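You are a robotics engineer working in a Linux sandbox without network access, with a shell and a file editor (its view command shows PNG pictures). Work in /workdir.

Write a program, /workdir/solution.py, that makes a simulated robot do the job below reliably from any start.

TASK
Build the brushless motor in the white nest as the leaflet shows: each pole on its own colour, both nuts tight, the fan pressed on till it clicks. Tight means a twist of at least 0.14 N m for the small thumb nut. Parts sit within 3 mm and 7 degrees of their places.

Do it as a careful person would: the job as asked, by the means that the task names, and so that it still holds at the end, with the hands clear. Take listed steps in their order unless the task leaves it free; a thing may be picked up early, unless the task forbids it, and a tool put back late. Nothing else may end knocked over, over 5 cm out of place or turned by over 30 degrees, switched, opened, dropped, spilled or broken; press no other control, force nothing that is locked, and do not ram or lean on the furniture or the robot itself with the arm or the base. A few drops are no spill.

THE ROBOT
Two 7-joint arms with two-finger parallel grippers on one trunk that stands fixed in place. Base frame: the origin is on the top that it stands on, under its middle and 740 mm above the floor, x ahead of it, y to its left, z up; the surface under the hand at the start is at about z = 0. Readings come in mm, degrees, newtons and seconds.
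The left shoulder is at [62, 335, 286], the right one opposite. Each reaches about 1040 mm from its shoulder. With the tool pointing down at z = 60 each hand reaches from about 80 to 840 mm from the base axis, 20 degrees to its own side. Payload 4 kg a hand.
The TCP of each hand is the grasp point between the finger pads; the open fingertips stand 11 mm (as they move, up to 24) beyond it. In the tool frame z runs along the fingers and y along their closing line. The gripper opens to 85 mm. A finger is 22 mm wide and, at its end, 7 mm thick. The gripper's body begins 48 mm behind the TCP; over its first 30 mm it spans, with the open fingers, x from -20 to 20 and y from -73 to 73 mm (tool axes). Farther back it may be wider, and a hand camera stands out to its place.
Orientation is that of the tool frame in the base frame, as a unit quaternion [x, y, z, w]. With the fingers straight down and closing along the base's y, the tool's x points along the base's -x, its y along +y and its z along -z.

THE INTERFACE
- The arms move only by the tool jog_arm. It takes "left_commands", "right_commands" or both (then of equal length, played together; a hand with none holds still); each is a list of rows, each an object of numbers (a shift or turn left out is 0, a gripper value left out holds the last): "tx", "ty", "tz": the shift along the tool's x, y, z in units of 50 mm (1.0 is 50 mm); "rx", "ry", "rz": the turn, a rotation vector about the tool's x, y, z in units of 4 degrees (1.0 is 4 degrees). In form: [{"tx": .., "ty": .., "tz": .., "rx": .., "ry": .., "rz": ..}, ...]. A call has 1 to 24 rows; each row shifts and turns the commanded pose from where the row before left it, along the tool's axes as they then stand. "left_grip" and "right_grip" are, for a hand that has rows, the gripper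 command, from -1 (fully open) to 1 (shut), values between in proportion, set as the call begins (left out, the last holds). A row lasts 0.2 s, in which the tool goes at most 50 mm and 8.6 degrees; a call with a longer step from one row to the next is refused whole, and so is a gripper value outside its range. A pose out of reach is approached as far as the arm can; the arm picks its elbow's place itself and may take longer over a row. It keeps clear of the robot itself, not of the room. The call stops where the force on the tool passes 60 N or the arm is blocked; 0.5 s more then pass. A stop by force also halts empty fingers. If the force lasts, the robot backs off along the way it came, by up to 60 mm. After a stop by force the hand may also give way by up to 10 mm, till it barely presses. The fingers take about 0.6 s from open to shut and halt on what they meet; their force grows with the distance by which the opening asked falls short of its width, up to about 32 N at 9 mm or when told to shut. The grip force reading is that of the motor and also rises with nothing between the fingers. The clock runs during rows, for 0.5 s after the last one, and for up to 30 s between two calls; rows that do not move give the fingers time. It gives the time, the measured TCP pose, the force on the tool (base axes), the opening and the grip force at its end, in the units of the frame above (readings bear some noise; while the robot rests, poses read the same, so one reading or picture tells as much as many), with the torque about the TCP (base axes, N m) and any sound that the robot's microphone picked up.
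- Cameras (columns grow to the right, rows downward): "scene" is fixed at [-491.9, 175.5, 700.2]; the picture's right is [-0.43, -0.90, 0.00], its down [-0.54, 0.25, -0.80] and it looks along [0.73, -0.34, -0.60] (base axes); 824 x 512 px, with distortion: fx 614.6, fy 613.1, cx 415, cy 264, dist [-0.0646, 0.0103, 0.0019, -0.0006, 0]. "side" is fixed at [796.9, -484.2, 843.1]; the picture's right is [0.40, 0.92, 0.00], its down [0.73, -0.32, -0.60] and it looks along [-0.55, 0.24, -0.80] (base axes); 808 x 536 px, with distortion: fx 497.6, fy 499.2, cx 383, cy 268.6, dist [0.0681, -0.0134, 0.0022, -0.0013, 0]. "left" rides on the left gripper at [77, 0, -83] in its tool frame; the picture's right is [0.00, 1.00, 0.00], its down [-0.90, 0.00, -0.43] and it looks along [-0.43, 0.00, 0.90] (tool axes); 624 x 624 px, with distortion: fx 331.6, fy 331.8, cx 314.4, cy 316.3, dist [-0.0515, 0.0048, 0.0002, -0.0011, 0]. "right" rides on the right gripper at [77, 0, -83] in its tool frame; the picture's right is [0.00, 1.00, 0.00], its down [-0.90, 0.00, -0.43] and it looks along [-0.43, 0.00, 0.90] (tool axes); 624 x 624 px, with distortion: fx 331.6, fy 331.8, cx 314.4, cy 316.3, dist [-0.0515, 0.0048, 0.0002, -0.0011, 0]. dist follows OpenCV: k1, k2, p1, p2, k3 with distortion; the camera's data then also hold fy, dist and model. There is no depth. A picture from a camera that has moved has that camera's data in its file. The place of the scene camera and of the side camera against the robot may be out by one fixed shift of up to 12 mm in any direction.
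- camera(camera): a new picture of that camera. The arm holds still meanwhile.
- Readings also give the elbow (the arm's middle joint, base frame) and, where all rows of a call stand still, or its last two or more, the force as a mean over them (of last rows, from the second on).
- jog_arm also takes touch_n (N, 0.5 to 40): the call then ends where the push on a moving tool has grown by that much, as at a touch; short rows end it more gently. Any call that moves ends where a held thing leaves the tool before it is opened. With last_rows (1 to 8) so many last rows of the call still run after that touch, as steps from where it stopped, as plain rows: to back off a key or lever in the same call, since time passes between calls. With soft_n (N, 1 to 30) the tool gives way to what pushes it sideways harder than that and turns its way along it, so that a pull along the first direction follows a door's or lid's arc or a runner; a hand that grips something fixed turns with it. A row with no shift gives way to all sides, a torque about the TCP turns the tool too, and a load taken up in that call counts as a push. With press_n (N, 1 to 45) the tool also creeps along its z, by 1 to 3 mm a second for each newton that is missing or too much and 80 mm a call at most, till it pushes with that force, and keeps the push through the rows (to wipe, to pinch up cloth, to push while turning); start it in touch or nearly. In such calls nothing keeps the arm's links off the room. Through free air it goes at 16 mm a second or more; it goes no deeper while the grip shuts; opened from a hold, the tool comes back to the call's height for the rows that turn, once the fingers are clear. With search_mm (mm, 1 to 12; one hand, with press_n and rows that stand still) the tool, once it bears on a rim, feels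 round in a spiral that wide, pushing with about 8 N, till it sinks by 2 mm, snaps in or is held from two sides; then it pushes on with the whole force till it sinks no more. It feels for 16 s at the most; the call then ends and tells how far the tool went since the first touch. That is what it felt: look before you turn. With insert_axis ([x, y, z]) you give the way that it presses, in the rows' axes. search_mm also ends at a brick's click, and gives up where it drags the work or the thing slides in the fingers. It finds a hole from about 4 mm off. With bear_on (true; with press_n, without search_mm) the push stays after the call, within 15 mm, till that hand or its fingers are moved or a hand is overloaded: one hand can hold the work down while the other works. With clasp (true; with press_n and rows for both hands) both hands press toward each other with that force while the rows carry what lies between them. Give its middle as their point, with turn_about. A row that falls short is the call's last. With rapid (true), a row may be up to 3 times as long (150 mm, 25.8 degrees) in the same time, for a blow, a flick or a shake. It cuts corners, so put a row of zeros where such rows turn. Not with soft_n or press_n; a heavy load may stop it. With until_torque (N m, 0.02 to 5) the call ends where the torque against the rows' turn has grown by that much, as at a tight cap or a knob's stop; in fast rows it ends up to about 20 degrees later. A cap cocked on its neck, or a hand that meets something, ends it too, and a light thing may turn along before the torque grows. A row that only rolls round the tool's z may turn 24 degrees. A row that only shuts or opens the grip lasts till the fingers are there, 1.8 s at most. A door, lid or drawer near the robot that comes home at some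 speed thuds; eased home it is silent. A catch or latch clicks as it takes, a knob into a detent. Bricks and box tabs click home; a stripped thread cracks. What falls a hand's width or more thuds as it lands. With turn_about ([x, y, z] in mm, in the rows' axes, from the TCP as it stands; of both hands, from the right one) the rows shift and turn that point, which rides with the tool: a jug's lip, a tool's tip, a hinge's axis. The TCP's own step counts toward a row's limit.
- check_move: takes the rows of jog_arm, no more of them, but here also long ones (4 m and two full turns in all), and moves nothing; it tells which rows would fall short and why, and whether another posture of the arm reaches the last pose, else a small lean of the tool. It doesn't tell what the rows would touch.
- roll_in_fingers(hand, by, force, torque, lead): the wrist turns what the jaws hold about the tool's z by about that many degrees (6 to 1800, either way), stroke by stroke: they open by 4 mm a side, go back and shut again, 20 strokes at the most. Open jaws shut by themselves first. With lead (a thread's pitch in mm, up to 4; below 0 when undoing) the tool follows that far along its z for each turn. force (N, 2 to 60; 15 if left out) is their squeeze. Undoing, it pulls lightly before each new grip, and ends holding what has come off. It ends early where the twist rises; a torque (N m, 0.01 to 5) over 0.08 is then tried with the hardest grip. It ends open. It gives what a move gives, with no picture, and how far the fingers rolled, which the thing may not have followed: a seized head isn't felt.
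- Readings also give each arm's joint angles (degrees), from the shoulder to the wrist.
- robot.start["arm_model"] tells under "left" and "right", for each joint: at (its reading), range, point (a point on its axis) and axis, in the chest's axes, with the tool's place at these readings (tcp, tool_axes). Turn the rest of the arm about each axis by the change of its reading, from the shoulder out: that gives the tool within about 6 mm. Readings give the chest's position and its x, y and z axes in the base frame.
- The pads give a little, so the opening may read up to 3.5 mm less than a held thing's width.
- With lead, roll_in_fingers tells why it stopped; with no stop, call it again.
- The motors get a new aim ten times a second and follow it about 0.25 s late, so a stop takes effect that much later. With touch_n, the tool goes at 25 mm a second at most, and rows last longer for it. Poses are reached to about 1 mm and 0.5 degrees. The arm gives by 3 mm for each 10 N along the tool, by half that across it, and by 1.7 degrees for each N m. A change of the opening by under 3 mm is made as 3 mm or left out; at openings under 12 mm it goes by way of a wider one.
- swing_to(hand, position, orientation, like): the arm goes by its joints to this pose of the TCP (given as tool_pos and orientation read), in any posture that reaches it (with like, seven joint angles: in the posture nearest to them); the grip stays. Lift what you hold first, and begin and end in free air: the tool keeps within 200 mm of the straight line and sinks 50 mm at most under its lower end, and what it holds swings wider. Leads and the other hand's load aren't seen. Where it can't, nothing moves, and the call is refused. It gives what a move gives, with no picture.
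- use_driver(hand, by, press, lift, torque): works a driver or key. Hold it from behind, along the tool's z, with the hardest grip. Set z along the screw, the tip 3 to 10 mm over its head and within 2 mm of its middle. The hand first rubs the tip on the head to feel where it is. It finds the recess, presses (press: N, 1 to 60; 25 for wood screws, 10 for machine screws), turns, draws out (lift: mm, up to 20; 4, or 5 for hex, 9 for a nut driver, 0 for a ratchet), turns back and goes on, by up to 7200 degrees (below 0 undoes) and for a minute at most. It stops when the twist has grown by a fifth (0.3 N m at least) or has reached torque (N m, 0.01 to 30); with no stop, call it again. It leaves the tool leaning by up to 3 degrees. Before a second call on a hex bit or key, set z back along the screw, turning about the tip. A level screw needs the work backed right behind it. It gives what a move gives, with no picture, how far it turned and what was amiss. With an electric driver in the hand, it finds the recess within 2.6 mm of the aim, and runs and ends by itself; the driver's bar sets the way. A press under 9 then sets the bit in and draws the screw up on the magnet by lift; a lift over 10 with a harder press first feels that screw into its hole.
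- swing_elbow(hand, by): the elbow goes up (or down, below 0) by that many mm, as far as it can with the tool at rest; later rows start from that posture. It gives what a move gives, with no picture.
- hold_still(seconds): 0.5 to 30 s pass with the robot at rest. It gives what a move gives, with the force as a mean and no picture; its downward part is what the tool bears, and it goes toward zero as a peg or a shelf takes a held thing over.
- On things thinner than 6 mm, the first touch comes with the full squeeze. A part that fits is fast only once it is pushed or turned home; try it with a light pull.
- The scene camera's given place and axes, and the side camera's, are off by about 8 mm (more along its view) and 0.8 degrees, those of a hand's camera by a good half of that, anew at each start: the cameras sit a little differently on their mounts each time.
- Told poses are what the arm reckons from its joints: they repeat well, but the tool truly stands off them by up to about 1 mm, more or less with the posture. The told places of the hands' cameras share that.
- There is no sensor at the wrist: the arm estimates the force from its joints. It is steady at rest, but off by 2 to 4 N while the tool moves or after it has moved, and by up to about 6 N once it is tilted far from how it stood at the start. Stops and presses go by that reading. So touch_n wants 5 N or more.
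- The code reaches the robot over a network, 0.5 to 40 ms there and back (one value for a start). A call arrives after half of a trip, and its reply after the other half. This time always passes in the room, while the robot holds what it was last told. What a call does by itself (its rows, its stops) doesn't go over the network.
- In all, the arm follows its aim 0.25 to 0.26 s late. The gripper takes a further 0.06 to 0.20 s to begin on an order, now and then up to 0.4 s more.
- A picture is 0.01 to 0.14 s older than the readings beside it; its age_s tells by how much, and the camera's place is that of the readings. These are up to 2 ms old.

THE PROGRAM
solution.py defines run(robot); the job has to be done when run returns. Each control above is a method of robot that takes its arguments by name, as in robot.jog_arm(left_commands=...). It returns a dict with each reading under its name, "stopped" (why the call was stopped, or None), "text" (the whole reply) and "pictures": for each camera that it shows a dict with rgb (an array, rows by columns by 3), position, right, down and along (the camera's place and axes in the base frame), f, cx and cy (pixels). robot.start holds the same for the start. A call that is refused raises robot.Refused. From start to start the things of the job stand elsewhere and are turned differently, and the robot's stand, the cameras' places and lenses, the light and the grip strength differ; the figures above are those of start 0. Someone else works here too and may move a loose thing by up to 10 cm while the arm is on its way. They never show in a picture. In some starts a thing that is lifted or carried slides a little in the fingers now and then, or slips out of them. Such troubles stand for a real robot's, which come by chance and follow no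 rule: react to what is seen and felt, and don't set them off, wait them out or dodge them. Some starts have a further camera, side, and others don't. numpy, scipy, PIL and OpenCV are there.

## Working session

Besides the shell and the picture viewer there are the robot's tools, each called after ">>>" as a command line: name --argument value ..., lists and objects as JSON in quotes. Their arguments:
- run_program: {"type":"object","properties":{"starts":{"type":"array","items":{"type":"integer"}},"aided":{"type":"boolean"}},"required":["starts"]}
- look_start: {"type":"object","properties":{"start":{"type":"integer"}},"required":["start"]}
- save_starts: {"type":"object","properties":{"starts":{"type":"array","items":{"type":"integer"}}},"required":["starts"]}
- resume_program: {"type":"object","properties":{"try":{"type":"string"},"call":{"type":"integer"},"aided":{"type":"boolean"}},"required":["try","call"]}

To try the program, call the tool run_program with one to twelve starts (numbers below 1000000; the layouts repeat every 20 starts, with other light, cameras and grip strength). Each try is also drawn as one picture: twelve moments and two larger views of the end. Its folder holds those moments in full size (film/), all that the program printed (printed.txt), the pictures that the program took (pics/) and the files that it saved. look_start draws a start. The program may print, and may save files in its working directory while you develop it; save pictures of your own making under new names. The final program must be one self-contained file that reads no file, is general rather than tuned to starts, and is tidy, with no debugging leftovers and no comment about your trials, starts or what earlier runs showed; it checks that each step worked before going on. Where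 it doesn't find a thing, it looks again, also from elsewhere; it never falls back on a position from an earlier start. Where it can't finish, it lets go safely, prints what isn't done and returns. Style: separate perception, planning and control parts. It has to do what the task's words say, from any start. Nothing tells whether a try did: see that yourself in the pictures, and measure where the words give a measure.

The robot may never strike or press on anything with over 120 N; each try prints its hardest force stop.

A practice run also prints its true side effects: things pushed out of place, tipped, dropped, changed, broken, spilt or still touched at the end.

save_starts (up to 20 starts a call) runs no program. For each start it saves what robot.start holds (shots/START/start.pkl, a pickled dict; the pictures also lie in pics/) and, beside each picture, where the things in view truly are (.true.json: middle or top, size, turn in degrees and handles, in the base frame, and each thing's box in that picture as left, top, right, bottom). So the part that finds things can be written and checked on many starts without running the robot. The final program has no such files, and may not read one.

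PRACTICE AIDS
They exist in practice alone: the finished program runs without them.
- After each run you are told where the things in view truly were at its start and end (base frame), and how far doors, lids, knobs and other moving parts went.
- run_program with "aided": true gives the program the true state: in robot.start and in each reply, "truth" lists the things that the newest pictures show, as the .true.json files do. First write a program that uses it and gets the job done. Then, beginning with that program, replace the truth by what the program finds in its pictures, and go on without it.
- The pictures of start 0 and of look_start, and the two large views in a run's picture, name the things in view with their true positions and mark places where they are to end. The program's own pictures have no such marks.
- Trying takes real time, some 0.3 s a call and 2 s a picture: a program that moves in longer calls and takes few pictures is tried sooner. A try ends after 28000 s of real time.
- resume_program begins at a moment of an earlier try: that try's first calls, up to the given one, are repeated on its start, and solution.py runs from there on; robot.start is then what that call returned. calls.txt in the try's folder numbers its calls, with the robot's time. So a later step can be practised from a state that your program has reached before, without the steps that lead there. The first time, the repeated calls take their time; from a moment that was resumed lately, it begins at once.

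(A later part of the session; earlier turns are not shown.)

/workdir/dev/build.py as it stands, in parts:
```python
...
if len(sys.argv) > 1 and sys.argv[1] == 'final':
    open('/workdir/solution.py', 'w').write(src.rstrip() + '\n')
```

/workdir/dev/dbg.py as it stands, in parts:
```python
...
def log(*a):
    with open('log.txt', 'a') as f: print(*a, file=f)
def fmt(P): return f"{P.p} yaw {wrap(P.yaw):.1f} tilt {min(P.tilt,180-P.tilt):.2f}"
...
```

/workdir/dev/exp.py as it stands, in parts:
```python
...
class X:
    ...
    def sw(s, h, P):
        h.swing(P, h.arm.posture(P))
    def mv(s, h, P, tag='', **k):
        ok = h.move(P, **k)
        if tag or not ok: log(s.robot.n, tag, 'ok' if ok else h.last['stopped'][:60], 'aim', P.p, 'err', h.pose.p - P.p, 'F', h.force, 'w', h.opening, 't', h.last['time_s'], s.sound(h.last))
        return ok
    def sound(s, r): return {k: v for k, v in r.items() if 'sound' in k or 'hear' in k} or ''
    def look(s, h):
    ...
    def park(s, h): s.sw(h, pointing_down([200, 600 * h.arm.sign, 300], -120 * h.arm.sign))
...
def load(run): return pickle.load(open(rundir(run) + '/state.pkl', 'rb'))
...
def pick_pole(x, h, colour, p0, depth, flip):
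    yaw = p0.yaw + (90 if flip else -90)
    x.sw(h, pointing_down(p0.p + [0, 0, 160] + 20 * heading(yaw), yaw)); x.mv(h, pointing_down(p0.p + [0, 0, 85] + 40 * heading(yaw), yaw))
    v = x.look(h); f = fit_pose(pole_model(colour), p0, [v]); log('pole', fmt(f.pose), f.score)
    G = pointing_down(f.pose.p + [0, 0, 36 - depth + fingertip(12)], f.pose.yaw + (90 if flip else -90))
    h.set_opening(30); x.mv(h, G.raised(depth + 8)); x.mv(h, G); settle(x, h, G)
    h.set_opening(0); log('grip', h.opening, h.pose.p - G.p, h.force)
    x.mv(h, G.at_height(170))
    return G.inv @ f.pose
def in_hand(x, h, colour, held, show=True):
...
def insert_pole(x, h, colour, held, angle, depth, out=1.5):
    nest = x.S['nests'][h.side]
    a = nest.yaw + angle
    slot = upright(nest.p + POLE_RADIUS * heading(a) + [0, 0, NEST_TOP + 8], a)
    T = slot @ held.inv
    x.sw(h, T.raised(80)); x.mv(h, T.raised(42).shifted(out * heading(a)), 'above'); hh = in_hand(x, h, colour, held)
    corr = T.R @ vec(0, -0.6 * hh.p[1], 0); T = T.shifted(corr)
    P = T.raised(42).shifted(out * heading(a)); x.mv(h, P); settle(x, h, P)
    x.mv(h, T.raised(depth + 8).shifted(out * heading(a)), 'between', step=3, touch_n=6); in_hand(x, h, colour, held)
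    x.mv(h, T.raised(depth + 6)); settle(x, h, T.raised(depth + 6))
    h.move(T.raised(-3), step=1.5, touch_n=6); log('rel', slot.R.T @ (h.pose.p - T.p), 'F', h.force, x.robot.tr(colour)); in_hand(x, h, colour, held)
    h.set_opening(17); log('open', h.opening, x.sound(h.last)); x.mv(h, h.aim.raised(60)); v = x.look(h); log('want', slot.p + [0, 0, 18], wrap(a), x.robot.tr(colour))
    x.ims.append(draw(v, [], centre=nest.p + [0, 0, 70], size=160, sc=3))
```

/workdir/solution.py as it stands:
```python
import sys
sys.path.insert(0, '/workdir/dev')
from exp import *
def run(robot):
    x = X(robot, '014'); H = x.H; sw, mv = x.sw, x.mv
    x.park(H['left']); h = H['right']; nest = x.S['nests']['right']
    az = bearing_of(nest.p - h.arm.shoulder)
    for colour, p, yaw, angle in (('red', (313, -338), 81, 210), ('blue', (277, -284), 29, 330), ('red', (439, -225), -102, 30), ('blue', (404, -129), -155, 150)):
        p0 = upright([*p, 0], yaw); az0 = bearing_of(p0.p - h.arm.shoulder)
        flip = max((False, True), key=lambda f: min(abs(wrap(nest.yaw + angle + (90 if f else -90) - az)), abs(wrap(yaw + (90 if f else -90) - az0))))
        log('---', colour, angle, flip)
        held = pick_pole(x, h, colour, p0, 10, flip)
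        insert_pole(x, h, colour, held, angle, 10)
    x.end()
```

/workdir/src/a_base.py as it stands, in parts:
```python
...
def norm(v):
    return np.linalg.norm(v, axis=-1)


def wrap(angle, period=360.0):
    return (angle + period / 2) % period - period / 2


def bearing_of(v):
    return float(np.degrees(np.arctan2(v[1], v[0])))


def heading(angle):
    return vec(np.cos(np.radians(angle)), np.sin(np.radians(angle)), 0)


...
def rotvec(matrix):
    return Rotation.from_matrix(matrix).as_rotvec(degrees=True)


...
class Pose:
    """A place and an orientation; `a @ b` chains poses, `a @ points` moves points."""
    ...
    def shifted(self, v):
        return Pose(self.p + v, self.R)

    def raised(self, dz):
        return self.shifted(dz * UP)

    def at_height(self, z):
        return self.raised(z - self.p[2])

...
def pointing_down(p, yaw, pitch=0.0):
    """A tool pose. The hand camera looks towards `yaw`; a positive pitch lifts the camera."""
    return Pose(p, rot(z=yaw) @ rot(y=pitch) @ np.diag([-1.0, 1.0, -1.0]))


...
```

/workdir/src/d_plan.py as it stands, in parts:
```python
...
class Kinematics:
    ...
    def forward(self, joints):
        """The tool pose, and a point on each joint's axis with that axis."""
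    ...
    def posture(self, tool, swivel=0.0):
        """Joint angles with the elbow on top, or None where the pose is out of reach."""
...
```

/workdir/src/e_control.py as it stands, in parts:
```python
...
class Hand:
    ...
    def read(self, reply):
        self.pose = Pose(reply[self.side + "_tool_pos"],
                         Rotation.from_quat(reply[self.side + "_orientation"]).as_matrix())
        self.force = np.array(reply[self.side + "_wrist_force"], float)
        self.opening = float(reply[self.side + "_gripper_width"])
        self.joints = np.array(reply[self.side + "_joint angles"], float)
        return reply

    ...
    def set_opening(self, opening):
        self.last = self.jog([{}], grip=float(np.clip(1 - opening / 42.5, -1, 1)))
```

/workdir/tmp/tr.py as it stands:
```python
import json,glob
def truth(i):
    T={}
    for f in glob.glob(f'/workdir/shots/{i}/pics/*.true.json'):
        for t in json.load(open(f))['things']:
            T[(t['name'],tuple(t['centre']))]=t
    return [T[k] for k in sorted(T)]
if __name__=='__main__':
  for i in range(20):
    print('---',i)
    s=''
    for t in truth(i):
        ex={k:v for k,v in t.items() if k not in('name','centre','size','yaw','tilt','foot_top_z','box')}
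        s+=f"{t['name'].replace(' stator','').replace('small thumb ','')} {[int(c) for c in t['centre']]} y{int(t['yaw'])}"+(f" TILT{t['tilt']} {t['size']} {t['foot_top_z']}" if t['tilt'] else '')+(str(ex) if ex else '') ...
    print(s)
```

```bash
cd /workdir && cat runs/015*/log.txt | cut -c1-300
```

```text
--- red 210 True
pole [ 314.41 -337.07    0.  ] yaw 81.2 tilt 0.00 1.0
grip 12.0 [0.19 0.07 0.3 ] [-0.8  0.9 -0.8]
138 above ok aim [310.87  32.97 132.1 ] err [-0.37 -0.07 -0.6 ] F [ 0.7 -0.2 -0.3] w 12.0 t 194.9 
  cap [-0.01 -0.19 13.61] foot [ 0.06  1.81 49.55] w 12.0 0.73
145 between ok aim [311.41  32.03 108.1 ] err [-0.11 -0.53 -1.1 ] F [-0.7  0.7  0.9] w 12.0 t 200.9 
  cap [-0.01 -0.1  13.6 ] foot [ 0.03  0.32 49.6 ] w 12.0 0.56
rel [-0.69 -0.25  0.3 ] F [-0.5  0.3  1.6] [([311.0, 34.0, 58.0], -60.0, 1), ([439.0, -225.0, 18.0], -102.0, 0)]
  cap [-0.01 -0.08 13.61] foot [ 0.08  0.33 49.61] w 12.0 0.65
open 16.4 
want [310.12  34.27  58.  ] -60.08601056085706 [([310.0, 34.0, 58.0], -60.0, 0), ([439.0, -225.0, 18.0], -102.0, 0)]
--- blue 330 True
pole [ 277.68 -283.58    0.  ] yaw 28.5 tilt 0.00 1.0
grip 12.0 [-0.08  0.28 -0.3 ] [1.  0.4 0.5]
170 above ok aim [310.93  68.48 132.1 ] err [-0.53 -0.48  0.3 ] F [ 0.1  0.3 -0.1] w 12.0 t 241.3 
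  cap [ 0.01 -0.07 14.45] foot [ 0.03  2.73 50.35] w 12.0 0.72
177 between ok aim [311.75  69.89 108.1 ] err [ 0.45 -0.29 -0.3 ] F [ 0.2 -0.6  1.2] w 12.0 t 247.2 
  cap [ 0.01 -0.03 14.48] foot [ 0.02  1.85 50.43] w 12.0 0.6
rel [-0.09  0.17  7.1 ] F [-0.1 -0.4  1.6] [([311.0, 68.0, 65.0], 60.0, 1), ([404.0, -129.0, 18.0], -155.0, 0)]
  cap [ 0.01 -0.09 14.42] foot [-0.01  3.39 50.25] w 12.0 0.64
open 16.4 
want [310.17  67.18  58.  ] 59.91398943914294 [([348.0, 164.0, 9.0], 173.0, 91), ([404.0, -129.0, 18.0], -155.0, 0)]
--- red 30 False
pole [ 439.74 -224.27    0.  ] yaw -102.1 tilt 0.00 1.0
grip 12.0 [-0.24  0.27  0.2 ] [ 0.  -0.6  0.6]
202 above ok aim [290.43  68.51 132.1 ] err [-0.03  0.19 -0.7 ] F [ 0.1  1.  -0.2] w 12.0 t 279.7 
  cap [-0.01  0.28 14.08] foot [ 0.   -1.31 50.05] w 12.0 0.69
206 between stopped in row 5 (right hand): the force on the tool changed aim [290.04  69.19 108.1 ] err [ 0.76  0.61 15.2 ] F [0.1 0.  1.4] w 12.0 t 282.8 
  cap [-0.01  0.29 14.04] foot [-0.   -1.39 50.01] w 12.0 0.7
rel [ 4.05 -4.42 32.6 ] F [0.1 0.6 0.7] [([268.0, -19.0, 12.0], -90.0, 68), ([293.0, 75.0, 91.0], 120.0, 3)]
  cap [-0.01  0.29 14.07] foot [ 0.01 -1.41 50.03] w 12.0 0.65
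open 16.4 
want [291.17  67.21  58.  ] 119.91398943914294 [([268.0, -19.0, 12.0], -90.0, 68), ([226.0, 118.0, 9.0], 84.0, 90)]
--- blue 150 True
pole [ 405.04 -128.58    0.  ] yaw -154.5 tilt 0.00 0.9893617021276596
grip 12.0 [0.96 0.08 0.  ] [ 0.9 -0.1  0.9]
231 above ok aim [290.37  33.   132.1 ] err [ 55.73 -59.8   -0.1 ] F [-0.6 -0.1  1.3] w 0.0 t 305.3 
  cap [-0.   0.  14.1] foot [-0.   0.  50.1] w 0.0 0.0
238 between ok aim [290.37  33.   108.1 ] err [ 55.73 -59.7    0.5 ] F [-0.4  0.4  0.2] w 0.0 t 312.4 
  cap [-0.  -0.  14.1] foot [ 0.  -0.  50.1] w 0.0 0.0
rel [24.61 78.6  -2.6 ] F [-0.3  0.6  0.2] [([340.0, 168.0, 6.0], -98.0, 90), ([424.0, 3.0, 9.0], -6.0, 90)]
  cap [-0.  -0.  14.1] foot [ 0.  -0.  50.1] w 0.0 0.0
open 16.8 
want [291.12  34.3   58.  ] -120.08601056085706 [([340.0, 168.0, 6.0], -98.0, 90), ([424.0, 3.0, 9.0], -6.0, 90)]
calls 249
```

View /workdir/tmp/a.png

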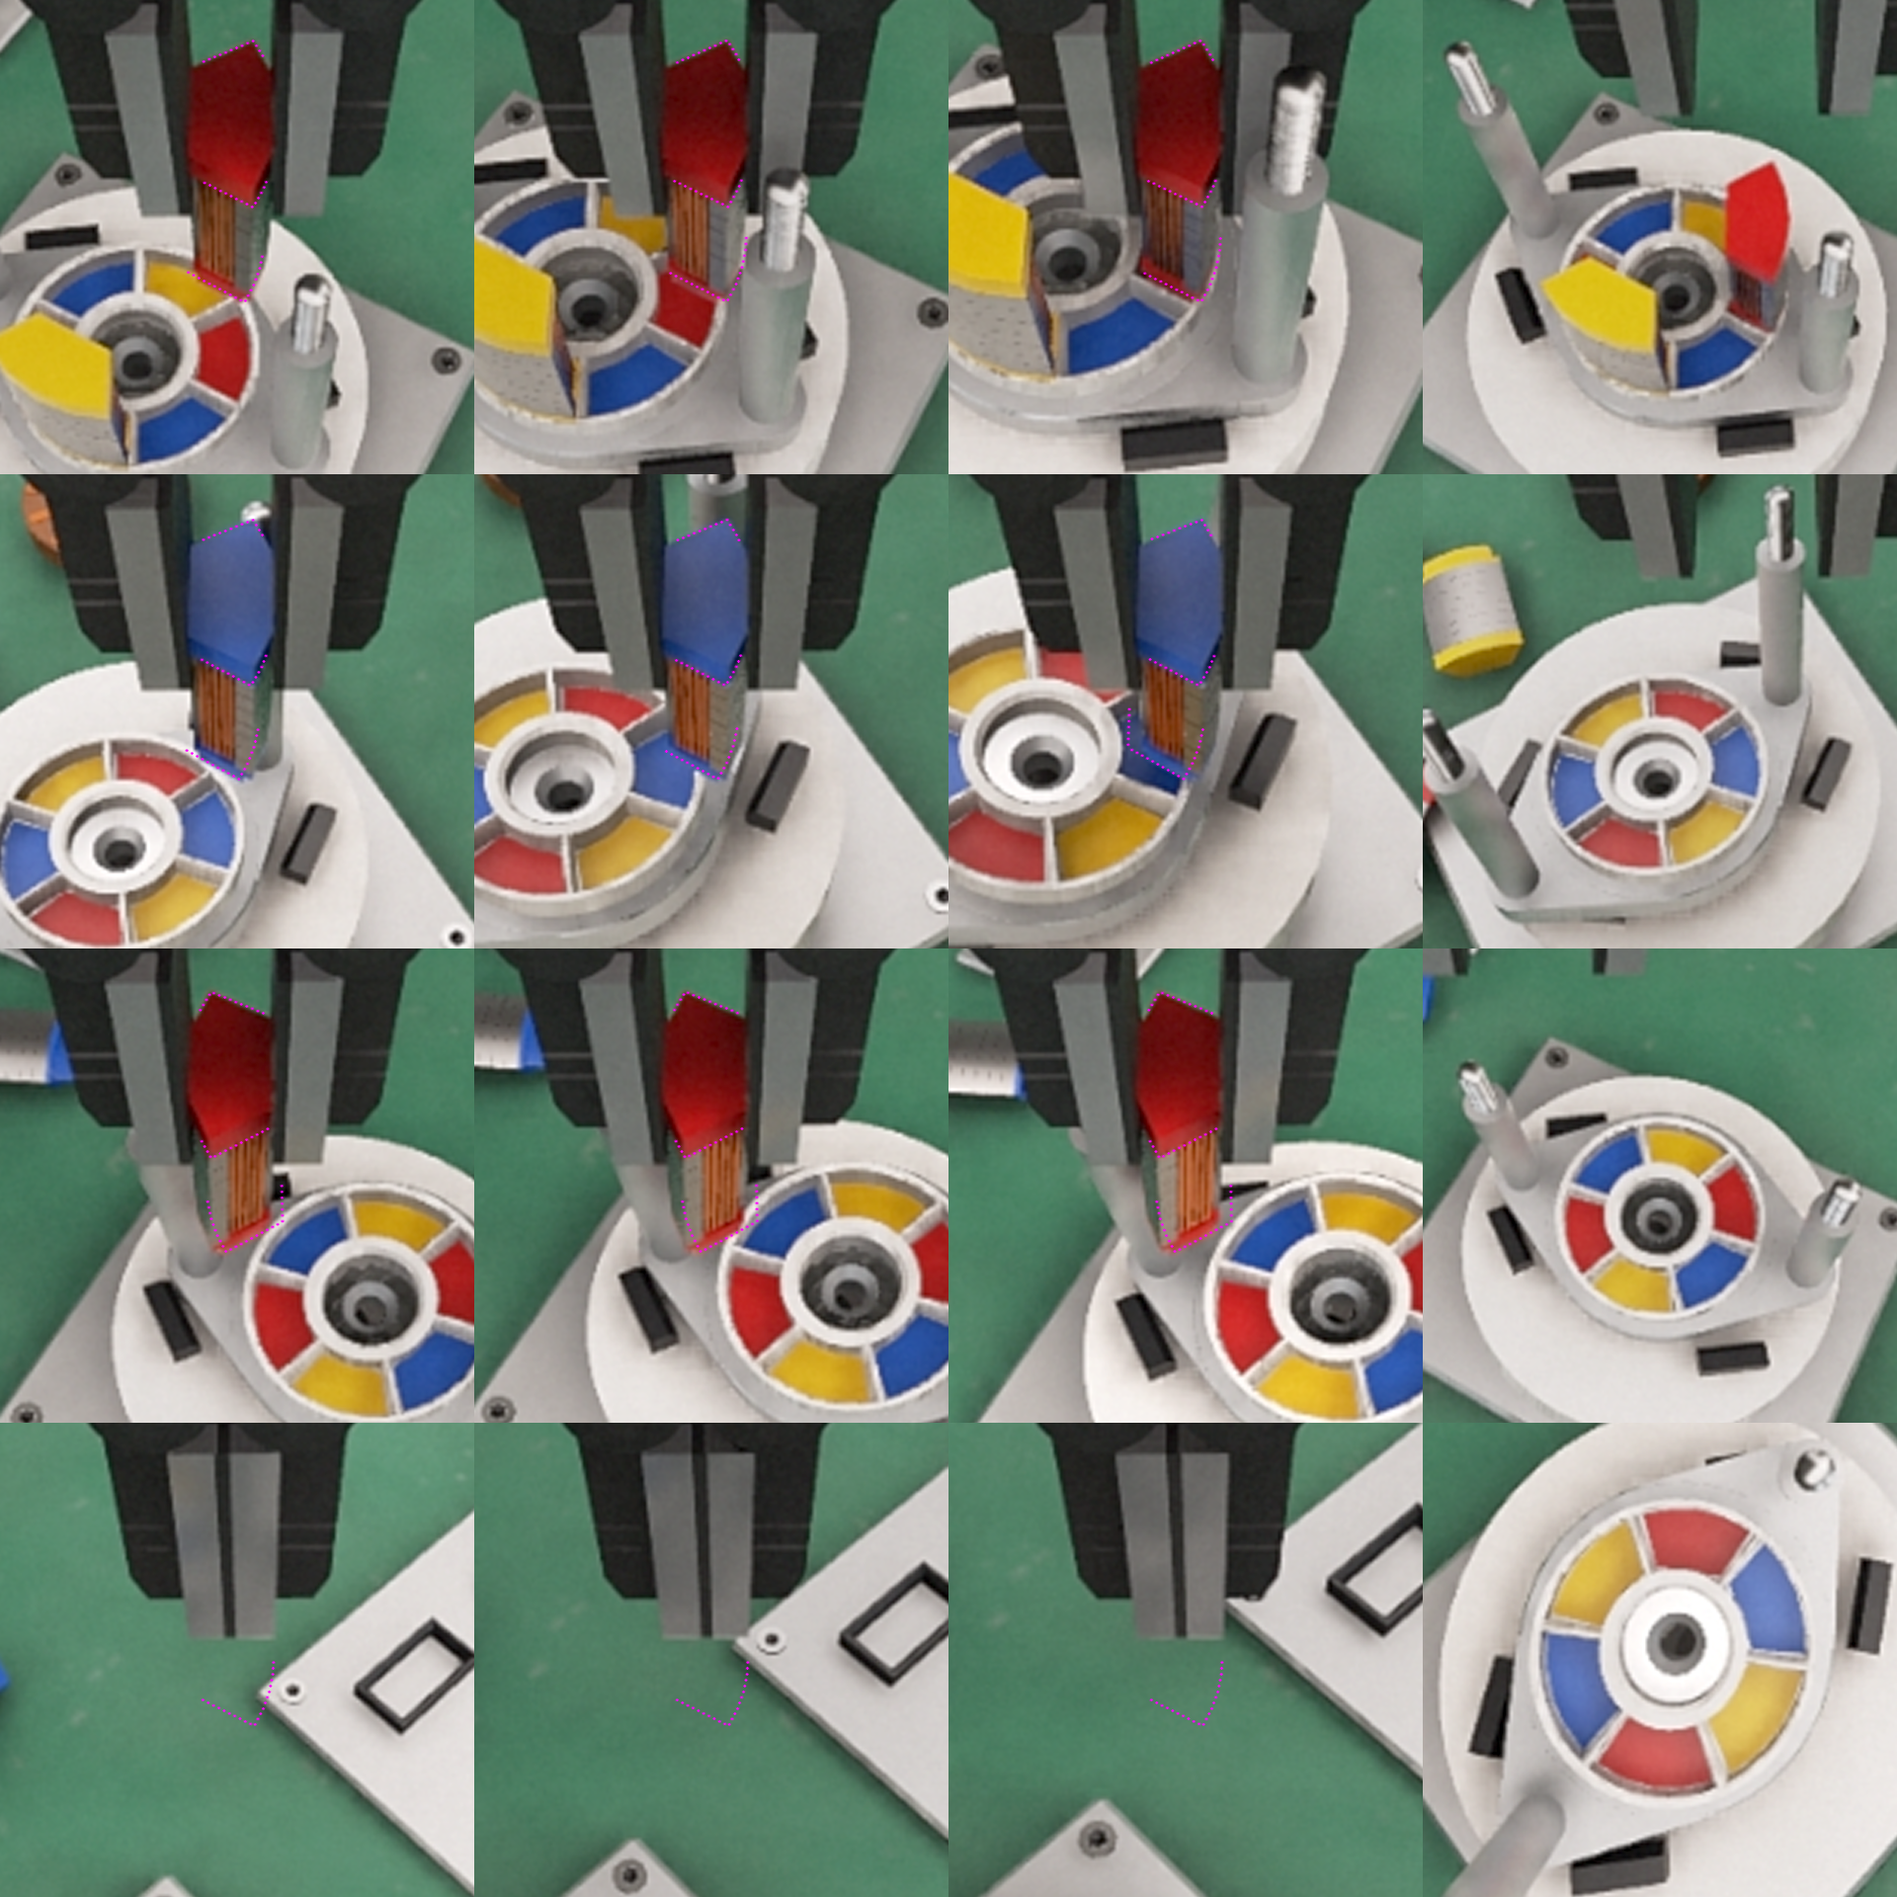

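```bash
cd /workdir
python3 - <<'EOF'
s=open('/workdir/dev/exp.py').read()
s=s.replace("    def sound(s, r)","""    def go(s, h, P, z=200):
        a = h.aim; sh = h.arm.shoulder
        z = max(z, P.p[2]); t0 = h.last['time_s'] if getattr(h, 'last', None) else 0
        if a.p[2] < z: s.mv(h, a.at_height(z))
        a = h.aim
        az0, az1 = bearing_of(a.p - sh), bearing_of(P.p - sh)
        r0, r1 = norm((a.p - sh)[:2]), norm((P.p - sh)[:2])
        w0, w1 = wrap(a.yaw - az0 - 180), wrap(P.yaw - az1 - 180)
        daz = wrap(az1 - az0)
        n = int(max(1, np.ceil(max(abs(daz + w1 - w0) / 8, np.hypot(r1 - r0, np.radians(daz) * max(r0, r1)) / 40))))
        rows = []; last = a
        for k in range(1, n + 1):
            u = k / n; az = az0 + u * daz
            Q = pointing_down(sh * (1, 1, 0) + (r0 + u * (r1 - r0)) * heading(az) + (0, 0, a.p[2] + u * (z - a.p[2])), az + 180 + w0 + u * (w1 - w0))
            d = last.inv @ Q; last = Q
            rows.append(dict(zip(("tx", "ty", "tz", "rx", "ry", "rz"), np.r_[d.p / 50, rotvec(d.R) / 4].tolist())))
        for k in range(0, n, 24):
            h.last = h.jog(rows[k:k + 24])
            if h.last['stopped']: log('go stopped', h.last['stopped']); break
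        h.aim = last
        s.mv(h, P)
        log('  go', n, 'rows', round(h.last['time_s'] - t0, 1), 's; q', h.joints, 'err', h.pose.p - P.p)
    def sound(s, r)""")
s=s.replace("x.sw(h, pointing_down(p0.p + [0, 0, 160] + 20 * heading(yaw), yaw)); x.mv(h, pointing_down(p0.p + [0, 0, 85] + 40 * heading(yaw), yaw))","x.go(h, pointing_down(p0.p + [0, 0, 85] + 40 * heading(yaw), yaw))")
s=s.replace("x.sw(h, T.raised(80)); x.mv(h, T.raised(42).shifted(out * heading(a)), 'above'); hh","x.go(h, T.raised(42).shifted(out * heading(a))); hh")
s=s.replace("    corr = T.R @ vec(0, -0.6 * hh.p[1], 0); T = T.shifted(corr)\n","")
s=s.replace("    return G.inv @ f.pose","    held = h.gripped.inv @ f.pose\n    return Pose(held.p * (1, 0, 1), (G.inv @ f.pose).R)").replace("h.set_opening(0); log('grip', h.opening, h.pose.p - G.p, h.force)\n    x.mv(h, G.at_height(170))","h.set_opening(0); log('grip', h.opening, h.pose.p - G.p, h.force); h.gripped = h.pose")
open('/workdir/dev/exp.py','w').write(s)
s=open('/workdir/solution.py').read()
s=s.replace("x.park(H['left']);","x.mv(H['left'], H['left'].aim.at_height(250)); x.park(H['left']);")
open('/workdir/solution.py','w').write(s)
EOF
```

```text
(no output)
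```

>>> resume_program --try "014_start34" --call 125 --aided true

```text
start 34: the program ran to its end; ended at 348 s after 136 calls; force stops 0; side effects: none; picture: runs/016_start34/film.png
truly, at the start (base frame, mm): front flange middle [375.0, 300.0, 36.0], turned -21.0 degrees; red stator pole middle [313.0, -338.0, 18.0], turned 81.0 degrees; yellow stator pole middle [420.0, 32.0, 18.0], turned -75.0 degrees; blue stator pole middle [277.0, -284.0, 18.0], turned 29.0 degrees; red stator pole middle [439.0, -225.0, 18.0], turned -102.0 degrees; yellow stator pole middle [247.0, -109.0, 6.0], turned 5.0 degrees; blue stator pole middle [404.0, -129.0, 18.0], turned -155.0 degrees; magnet rotor middle [395.0, 175.0, 56.0], turned -90.0 degrees; connection ring middle [190.0, 93.0, 6.0], turned -4.0 degrees; stator housing middle [365.0, 456.0, 24.0], turned -3.0 degrees; rear bearing middle [314.0, 181.0, 4.0], turned 28.0 degrees; rear flange middle [188.0, -247.0, 5.0], turned 1.0 degrees; small thumb nut middle [189.0, 8.0, 7.0], turned 4.0 degrees; small thumb nut middle [216.0, -82.0, 7.0], turned 51.0 degrees; cooling fan middle [208.0, 236.0, 8.0], turned 4.0 degrees; leaflet middle [638.0, 73.0, 133.0], turned -77.0 degrees
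truly, at the end (base frame, mm): front flange middle [300.0, 50.0, 68.0], turned -90.0 degrees; red stator pole middle [312.0, -362.0, 6.0], turned 87.0 degrees; yellow stator pole middle [282.0, 50.0, 58.0], turned 180.0 degrees; blue stator pole middle [326.0, -155.0, 13.0], turned 168.0 degrees; red stator pole middle [444.0, -203.0, 6.0], turned -102.0 degrees; yellow stator pole middle [247.0, -109.0, 6.0], turned 5.0 degrees; blue stator pole middle [389.0, -142.0, 8.0], turned 173.0 degrees; magnet rotor middle [395.0, 175.0, 56.0], turned -90.0 degrees; connection ring middle [190.0, 93.0, 6.0], turned -4.0 degrees; stator housing middle [365.0, 456.0, 24.0], turned -3.0 degrees; rear bearing middle [314.0, 181.0, 4.0], turned 28.0 degrees; rear flange middle [188.0, -247.0, 5.0], turned 1.0 degrees; small thumb nut middle [189.0, 8.0, 7.0], turned 4.0 degrees; small thumb nut middle [216.0, -82.0, 7.0], turned 51.0 degrees; cooling fan middle [208.0, 236.0, 8.0], turned 4.0 degrees; leaflet middle [638.0, 73.0, 133.0], turned -77.0 degrees
```

```bash
cd /workdir && cat runs/016*/log.txt | cut -c1-300; python3 -c "
import cv2; a=cv2.imread('tmp/a.png'); cv2.imwrite('tmp/a.png', cv2.resize(a,None,fx=.7,fy=.7,interpolation=cv2.INTER_AREA))"
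```

```text
--- red 210 True
  go 9 rows 178.8 s; q [-20.8  17.1 -24.4 144.9  20.6  20.6 -30.9] err [ 0.71 -0.16  0.6 ]
pole [ 314.56 -337.23    0.  ] yaw 81.0 tilt 0.00 1.0
grip 12.0 [ 0.24 -0.67  1.2 ] [-1.3  0.2  0.3]
139  stopped in row 4 (right hand): the held thing left the tool; aim [ 314.29 -337.45  200.  ] err [  0.11   0.35 -51.1 ] F [ 0.4  0.  -0.1] w 0.0 t 186.9 
  go 28 rows 8.9 s; q [ 15.3  52.5 -72.1 100.9  54.   69.5 106.7] err [-0.18  0.76 -2.6 ]
  cap [-0.46 -0.   15.3 ] foot [-0.46 -0.   51.3 ] w 0.0 0.0
149 between ok aim [310.48  32.74 109.3 ] err [-0.18  0.06 -2.9 ] F [ 0.1 -0.6  1.1] w 0.0 t 200.5 
  cap [-0.44 -0.19 30.48] foot [-0.43  4.22 66.21] w 0.0 0.37
rel [ 0.18  0.44 -6.6 ] F [-0.2  0.5  0.4] [([312.0, -362.0, 6.0], 87.0, 90), ([439.0, -225.0, 18.0], -102.0, 0)]
  cap [-0.46 -0.13 10.04] foot [-0.47  2.74 45.92] w 0.0 0.96
open 16.8 
want [310.12  34.27  58.  ] -60.08601056085706 [([312.0, -362.0, 6.0], 87.0, 90), ([439.0, -225.0, 18.0], -102.0, 0)]
--- blue 330 True
  go 34 rows 10.6 s; q [  -4.8   19.3  -33.5  144.7   30.5   21.8 -116.8] err [ 0.49  0.42 -1.5 ]
pole [ 277.53 -283.59    0.  ] yaw 28.5 tilt 0.00 1.0
grip 12.0 [ 1.37 -0.31 -1.7 ] [-0.1  0.8  0.4]
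go stopped stopped in row 8 (right hand): the held thing left the tool; the commanded pose is now the measured one
  go 12 rows 4.6 s; q [  -7.8   58.   -86.5  114.1   61.3   75.  -143.8] err [  33.77 -160.55   -2.69]
  cap [-1.04  0.   12.39] foot [-1.04  0.   48.39] w 0.0 0.0
180 between ok aim [311.83  67.95 106.39] err [  35.47 -160.35   -1.89] F [-0.2  0.9  0.3] w 0.0 t 242.5 
  cap [-1.04 -0.   12.39] foot [-1.04 -0.   48.39] w 0.0 0.0
rel [-120.09 -113.4    -3.69] F [-0.5  1.1  0. ] [([326.0, -155.0, 13.0], 168.0, 98), ([389.0, -142.0, 8.0], 173.0, 82)]
  cap [-1.04  0.   12.39] foot [-1.04  0.   48.39] w 0.0 0.0
open 16.8 
want [310.17  67.18  58.  ] 59.91398943914294 [([326.0, -155.0, 13.0], 168.0, 98), ([389.0, -142.0, 8.0], 173.0, 82)]
--- red 30 False
  go 9 rows 4.7 s; q [ -57.6   78.3 -101.5  126.    73.8   92.4  -94.4] err [ -25.27 -172.22    0.9 ]
pole [ 439. -225.    0.] yaw -102.0 tilt 0.00 0.0
grip 0.0 [  -3.  -118.1    0.8] [0.1 0.6 0.4]
  go 28 rows 9.4 s; q [  -2.4   72.7 -105.9  122.7   66.9   93.7   74.1] err [  34.09 -146.93   -0.5 ]
  cap [-46.28  -0.    14.2 ] foot [-46.28  -0.    50.2 ] w 0.0 0.0
215 between ok aim [250.31  45.43 108.2 ] err [  35.49 -145.13    0.8 ] F [0.2 0.8 1.1] w 0.0 t 288.9 
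  cap [-46.28   0.    14.2 ] foot [-46.28   0.    50.2 ] w 0.0 0.0
rel [-142.82   42.78   -3.  ] F [ 0.3  0.  -0.1] [([312.0, -362.0, 6.0], 87.0, 90), ([439.0, -225.0, 18.0], -102.0, 0)]
  cap [-46.28   0.    14.2 ] foot [-46.28   0.    50.2 ] w 0.0 0.0
open 16.8 
want [291.17  67.21  58.  ] 119.91398943914294 [([312.0, -362.0, 6.0], 87.0, 90), ([439.0, -225.0, 18.0], -102.0, 0)]
--- blue 150 True
  go 12 rows 5.4 s; q [-48.9  73.8 -95.7 121.5  73.3  86.4  29.8] err [ -14.5  -176.05    0.8 ]
pole [ 404. -129.    0.] yaw -155.0 tilt 0.00 0.0
grip 0.0 [   9.7 -111.8    0. ] [-1.1  0.5 -0.3]
  go 5 rows 4.2 s; q [ -24.4   72.5 -101.8  114.3   69.2   93.5   45.3] err [  16.24 -173.      0.64]
  cap [111.51  -0.    13.46] foot [111.51  -0.    49.46] w 0.0 0.0
249 between ok aim [386.86 -22.9  107.46] err [  15.84 -173.4     1.54] F [-0.4  0.2  1. ] w 0.0 t 331.2 
  cap [111.51  -0.    13.46] foot [111.51  -0.    49.46] w 0.0 0.0
rel [143.14  98.64  -0.46] F [-0.3  0.9 -0.7] [([326.0, -155.0, 13.0], 168.0, 98), ([389.0, -142.0, 8.0], 173.0, 82)]
  cap [111.51  -0.    13.46] foot [111.51  -0.    49.46] w 0.0 0.0
open 16.8 
want [291.12  34.3   58.  ] -120.08601056085706 [([326.0, -155.0, 13.0], 168.0, 98), ([389.0, -142.0, 8.0], 173.0, 82)]
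calls 261
```

View /workdir/tmp/a.png

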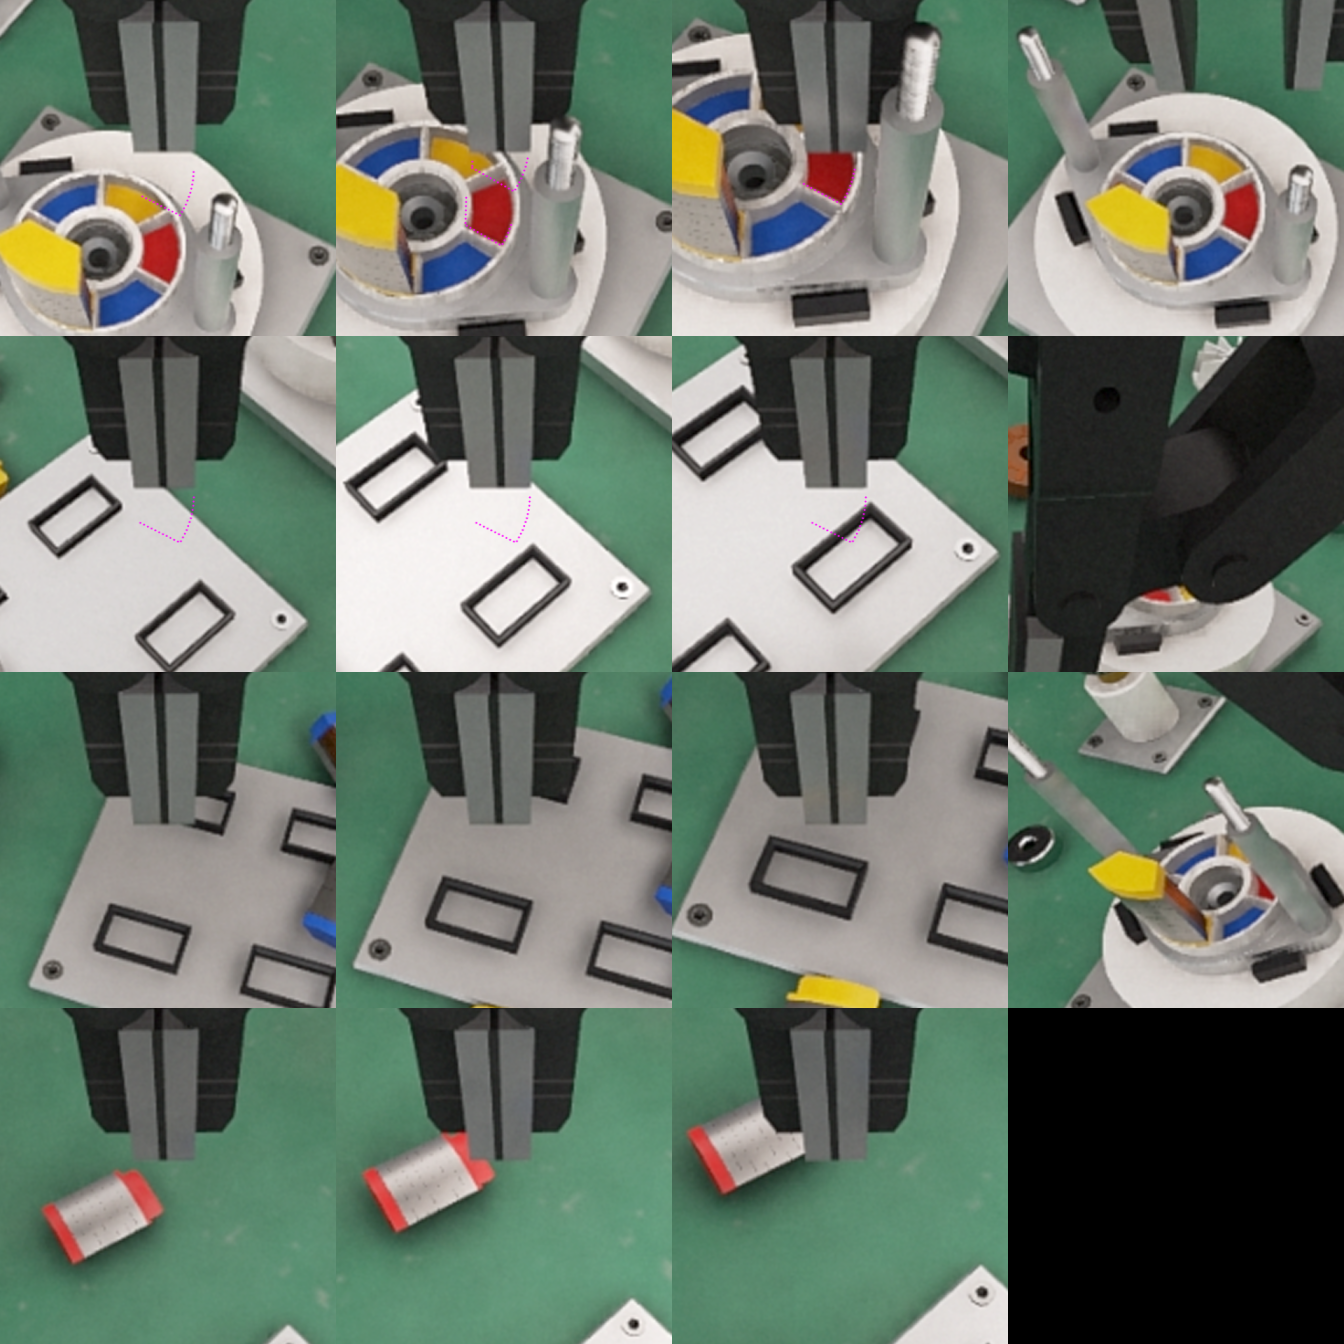

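```bash
cd /workdir && cat > tmp/t2.py <<'EOF'
import sys; sys.path.insert(0,'/workdir/dev')
from exp import *
st=load('015'); h=st['H']['right']; K=h.arm
def path(A,B):
    a,b=K.posture(A),K.posture(B); print(a,b)
    for u in np.linspace(0,1,11):
        T=K.forward(a+u*(b-a))[0]; print('  ',fmt(T))
path(pointing_down([310,33,150],30), pointing_down(vec(277,-284,160)+20*heading(119),119))
path(pointing_down([277,-284,170],119), pointing_down([311,68,170],150))
for q in ([ 15.3,52.5,-72.1,100.9,54.,69.5,106.7],[-7.8,58.,-86.5,114.1,61.3,75.,-143.8]):
    T,p,a=K.forward(np.array(q)); print(p)
EOF
python3 tmp/t2.py; sed -n 150,172p runs/015*/calls.txt
```

```text
[ 55.31  27.9    0.   101.22  -0.    50.89 154.71] [ 16.75   1.36   0.   137.5    0.    41.15 -77.72]
   [309.88  32.88 149.78] yaw 30.0 tilt 0.00
   [320.78  -1.06 154.38] yaw 2.9 tilt 0.00
   [327.98 -35.09 158.22] yaw -24.2 tilt 0.00
   [331.54 -68.82 161.29] yaw -51.3 tilt 0.00
   [ 331.54 -101.86  163.57] yaw -78.4 tilt 0.00
   [ 328.12 -133.84  165.05] yaw -105.5 tilt 0.00
   [ 321.47 -164.41  165.72] yaw -132.6 tilt 0.00
   [ 311.77 -193.25  165.57] yaw -159.7 tilt 0.00
   [ 299.3  -220.06  164.59] yaw 173.2 tilt 0.00
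   [ 284.3  -244.58  162.79] yaw 146.1 tilt 0.00
   [ 267.09 -266.57  160.15] yaw 119.0 tilt 0.00
[ 11.7    0.57   0.   135.62   0.    43.82 -72.67] [ 57.63  29.6    0.    93.6   -0.    56.81 -87.61]
   [ 276.78 -284.05  170.14] yaw 119.0 tilt 0.00
   [ 297.72 -259.44  174.38] yaw 122.1 tilt 0.00
   [ 315.77 -231.3   177.66] yaw 125.2 tilt 0.00
   [ 330.48 -199.96  179.98] yaw 128.3 tilt 0.00
   [ 341.41 -165.86  181.34] yaw 131.4 tilt 0.00
   [ 348.18 -129.45  181.75] yaw 134.5 tilt 0.00
   [350.48 -91.25 181.22] yaw 137.6 tilt 0.00
   [348.06 -51.81 179.76] yaw 140.7 tilt 0.00
   [340.73 -11.71 177.39] yaw 143.8 tilt 0.00
   [328.39  28.43 174.13] yaw 146.9 tilt 0.00
   [311.    68.   169.99] yaw 150.0 tilt 0.00
[[  59.97 -330.22  157.4 ]
 [  61.39 -335.45  285.7 ]
 [ 224.03 -297.58  413.81]
 [ 381.05 -252.68  546.64]
 [ 332.42  -62.02  477.56]
 [ 309.57   34.39  440.03]
 [ 310.05   33.61  272.54]]
[[  59.97 -330.22  157.4 ]
 [  59.23 -335.59  285.7 ]
 [ 235.09 -366.13  397.23]
 [ 408.64 -389.57  514.04]
 [ 365.78 -191.6   464.5 ]
 [ 345.46  -91.42  436.61]
 [ 345.38  -92.38  269.11]]
150 203.8 s jog_arm
151 204.5 s jog_arm
152 207.6 s jog_arm
153 207.6 s camera
154 209.1 s jog_arm
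155 210.1 s jog_arm
156 210.1 s camera
157 222.4 s swing_to
158 224.4 s jog_arm
159 224.4 s camera
160 225.6 s jog_arm
161 226.5 s jog_arm
162 229.3 s jog_arm
163 230.0 s jog_arm
164 230.8 s jog_arm
165 231.5 s jog_arm
166 232.2 s jog_arm
167 233.3 s jog_arm
168 234.6 s jog_arm
169 240.4 s swing_to
170 241.3 s jog_arm
171 241.3 s camera
172 242.1 s jog_arm
```

View /workdir/runs/015_start34/film.png

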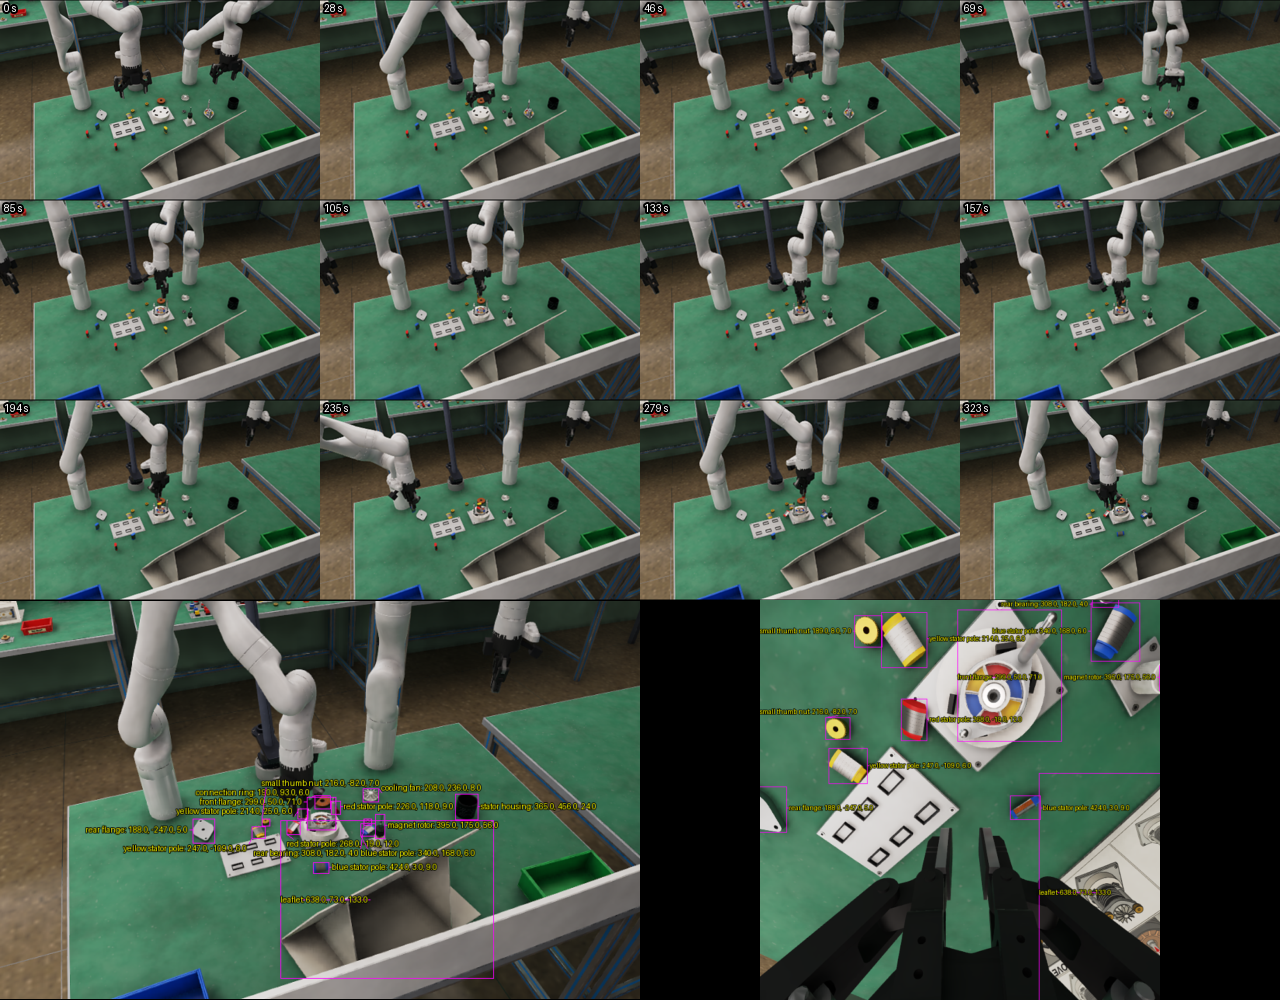

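```bash
cd /workdir && cat > tmp/t3.py <<'EOF'
import sys; sys.path.insert(0,'/workdir/dev'); sys.path.insert(0,'/workdir/tmp')
from exp import *
from tr import truth
for i in range(20):
    T=truth(i); ro=[t for t in T if 'rotor' in t['name']]; lf=[t for t in T if 'leaflet' in t['name']]
    s=f'{i:2d} n={len(T)} '
    if ro:
        b=ro[0]['yaw']+90; b={0:-45,16:45}.get(i,0) if False else b
        n=np.array(ro[0]['centre'])-rot(z=b)@[95,125,0]
        s+=f'b={b:.0f} nest {n[:2].round()} rL {norm(n[:2]-(60,335)):.0f} rR {norm(n[:2]-(60,-335)):.0f} '
    if lf: s+=f"leaf {lf[0]['centre'][:2]} {lf[0]['yaw']} | "
    for t in T:
        if 'leaf' in t['name']: continue
        c=np.array(t['centre'][:2]); L,R=norm(c-(60,335)),norm(c-(60,-335))
        if not(300<L<700 or 300<R<700) or norm(c)<170: s+=f"{t['name'].split()[-1]}{c.astype(int)}L{L:.0f}R{R:.0f} "
    print(s)
st=load('015'); K=st['H']['left'].arm
for r in (230,260,280,300,330,700,720,740): print(r,[None if (q:=K.posture(pointing_down([60+r,335,z],180))) is None else q[[1,3,5]].round() for z in (25,100,200,300)])
EOF
python3 tmp/t3.py
```

```text
 0 n=16 b=45 nest [ 318. -177.] rL 573 rR 303 leaf [525.0, 82.0] -51.0 | pole[ 337 -424]L808R291 ring[95 78]L259R414 fan[  72 -135]L470R200 
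 1 n=16 b=0 nest [300. -50.] rL 454 rR 373 leaf [632.0, -22.0] -99.0 | nut[ 292 -447]L816R258 
 2 n=16 b=0 nest [300.   0.] rL 412 rR 412 leaf [596.0, -35.0] -88.0 | nut[ 282 -351]L721R223 pole[ 334 -342]L730R274 
 3 n=16 b=0 nest [300.  50.] rL 373 rR 454 leaf [643.0, -6.0] -92.0 | pole[ 304 -342]L720R244 pole[167 -21]L372R332 
 4 n=16 b=0 nest [300.  50.] rL 373 rR 454 leaf [637.0, 6.0] -97.0 | pole[138  52]L294R395 
 5 n=16 b=0 nest [250. 150.] rL 265 rR 521 leaf [571.0, 122.0] -82.0 | ring[298 500]L290R868 flange[197 489]L206R835 bearing[165 -14]L364R338 pole[44 74]L261R409 nut[116 -22]L361R318 pole[  62 -128]L463R207 
 6 n=16 b=0 nest [300.  50.] rL 373 rR 454 leaf [648.0, 59.0] -82.0 | 
 7 n=16 b=0 nest [300.  50.] rL 373 rR 454 leaf [608.0, -9.0] -88.0 | pole[155 -57]L403R294 pole[122  74]L268R414 pole[ 265 -379]L743R210 housing[338 337]L278R727 
 8 n=16 b=0 nest [300.  50.] rL 373 rR 454 leaf [642.0, -11.0] -91.0 | pole[ 121 -105]L444R238 nut[137 -40]L383R305 housing[327 399]L275R781 
 9 n=16 b=0 nest [300. -50.] rL 454 rR 373 leaf [610.0, 77.0] -96.0 | flange[315 349]L255R730 nut[ 199 -362]L711R142 housing[163 -14]L364R337 
10 n=16 b=0 nest [300.   0.] rL 412 rR 412 leaf [627.0, 80.0] -96.0 | pole[148   3]L343R349 pole[ 185 -360]L706R127 fan[293 336]L233R710 nut[ 302 -349]L726R242 nut[ 314 -396]L774R261 housing[125  69]L274R409 
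11 n=16 b=0 nest [300.  50.] rL 373 rR 454 leaf [625.0, -49.0] -90.0 | pole[133  35]L309R377 
12 n=16 b=0 nest [300. -50.] rL 454 rR 373 leaf [618.0, 59.0] -96.0 | fan[351 354]L292R748 pole[ 241 -351]L709R182 
13 n=16 b=0 nest [200.  50.] rL 318 rR 410 leaf [522.0, -1.0] -97.0 | pole[  35 -155]L491R182 bearing[39 81]L255R417 nut[ 110 -102]L440R238 pole[107  56]L283R394 pole[139   9]L335R353 
14 n=16 b=0 nest [300.  50.] rL 373 rR 454 leaf [638.0, 73.0] -77.0 | pole[ 313 -338]L719R253 
15 n=16 b=0 nest [250.   0.] rL 385 rR 385 leaf [578.0, 32.0] -104.0 | fan[281 421]L237R788 flange[96 55]L282R392 flange[ 333 -348]L736R273 
16 n=16 b=-45 nest [176.  36.] rL 321 rR 389 leaf [458.0, -167.0] -137.0 | pole[-85  38]L331R400 nut[42 63]L273R398 nut[108  91]L249R429 pole[ -60 -149]L499R221 
17 n=16 b=0 nest [250. 100.] rL 302 rR 475 leaf [575.0, 148.0] -96.0 | ring[273 501]L270R863 pole[ 94 -77]L413R260 
18 n=16 b=0 nest [300. -50.] rL 454 rR 373 leaf [614.0, -129.0] -94.0 | flange[124  66]L277R406 bearing[ 279 -385]L753R225 
19 n=16 b=0 nest [300.  50.] rL 373 rR 454 leaf [623.0, 90.0] -96.0 | fan[242 407]L196R764 pole[136 -36]L379R309 
230 [array([ 30., 147.,   3.]), array([ 13., 142.,  25.]), array([ -2., 131.,  51.]), array([-10., 117.,  73.])]
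260 [array([ 31., 141.,   8.]), array([ 16., 137.,  27.]), array([  2., 127.,  51.]), array([ -5., 113.,  72.])]
280 [array([ 32., 138.,  11.]), array([ 18., 134.,  28.]), array([  5., 124.,  52.]), array([ -3., 111.,  72.])]
300 [array([ 33., 134.,  13.]), array([ 20., 130.,  30.]), array([  7., 121.,  52.]), array([  0., 108.,  72.])]
330 [array([ 34., 129.,  17.]), array([ 22., 125.,  33.]), array([ 11., 116.,  53.]), array([  4., 104.,  72.])]
700 [array([71., 35., 74.]), array([67., 30., 83.]), array([ 70.,   5., 105.]), None]
720 [array([77., 22., 81.]), array([74., 14., 92.]), None, None]
740 [None, None, None, None]
```

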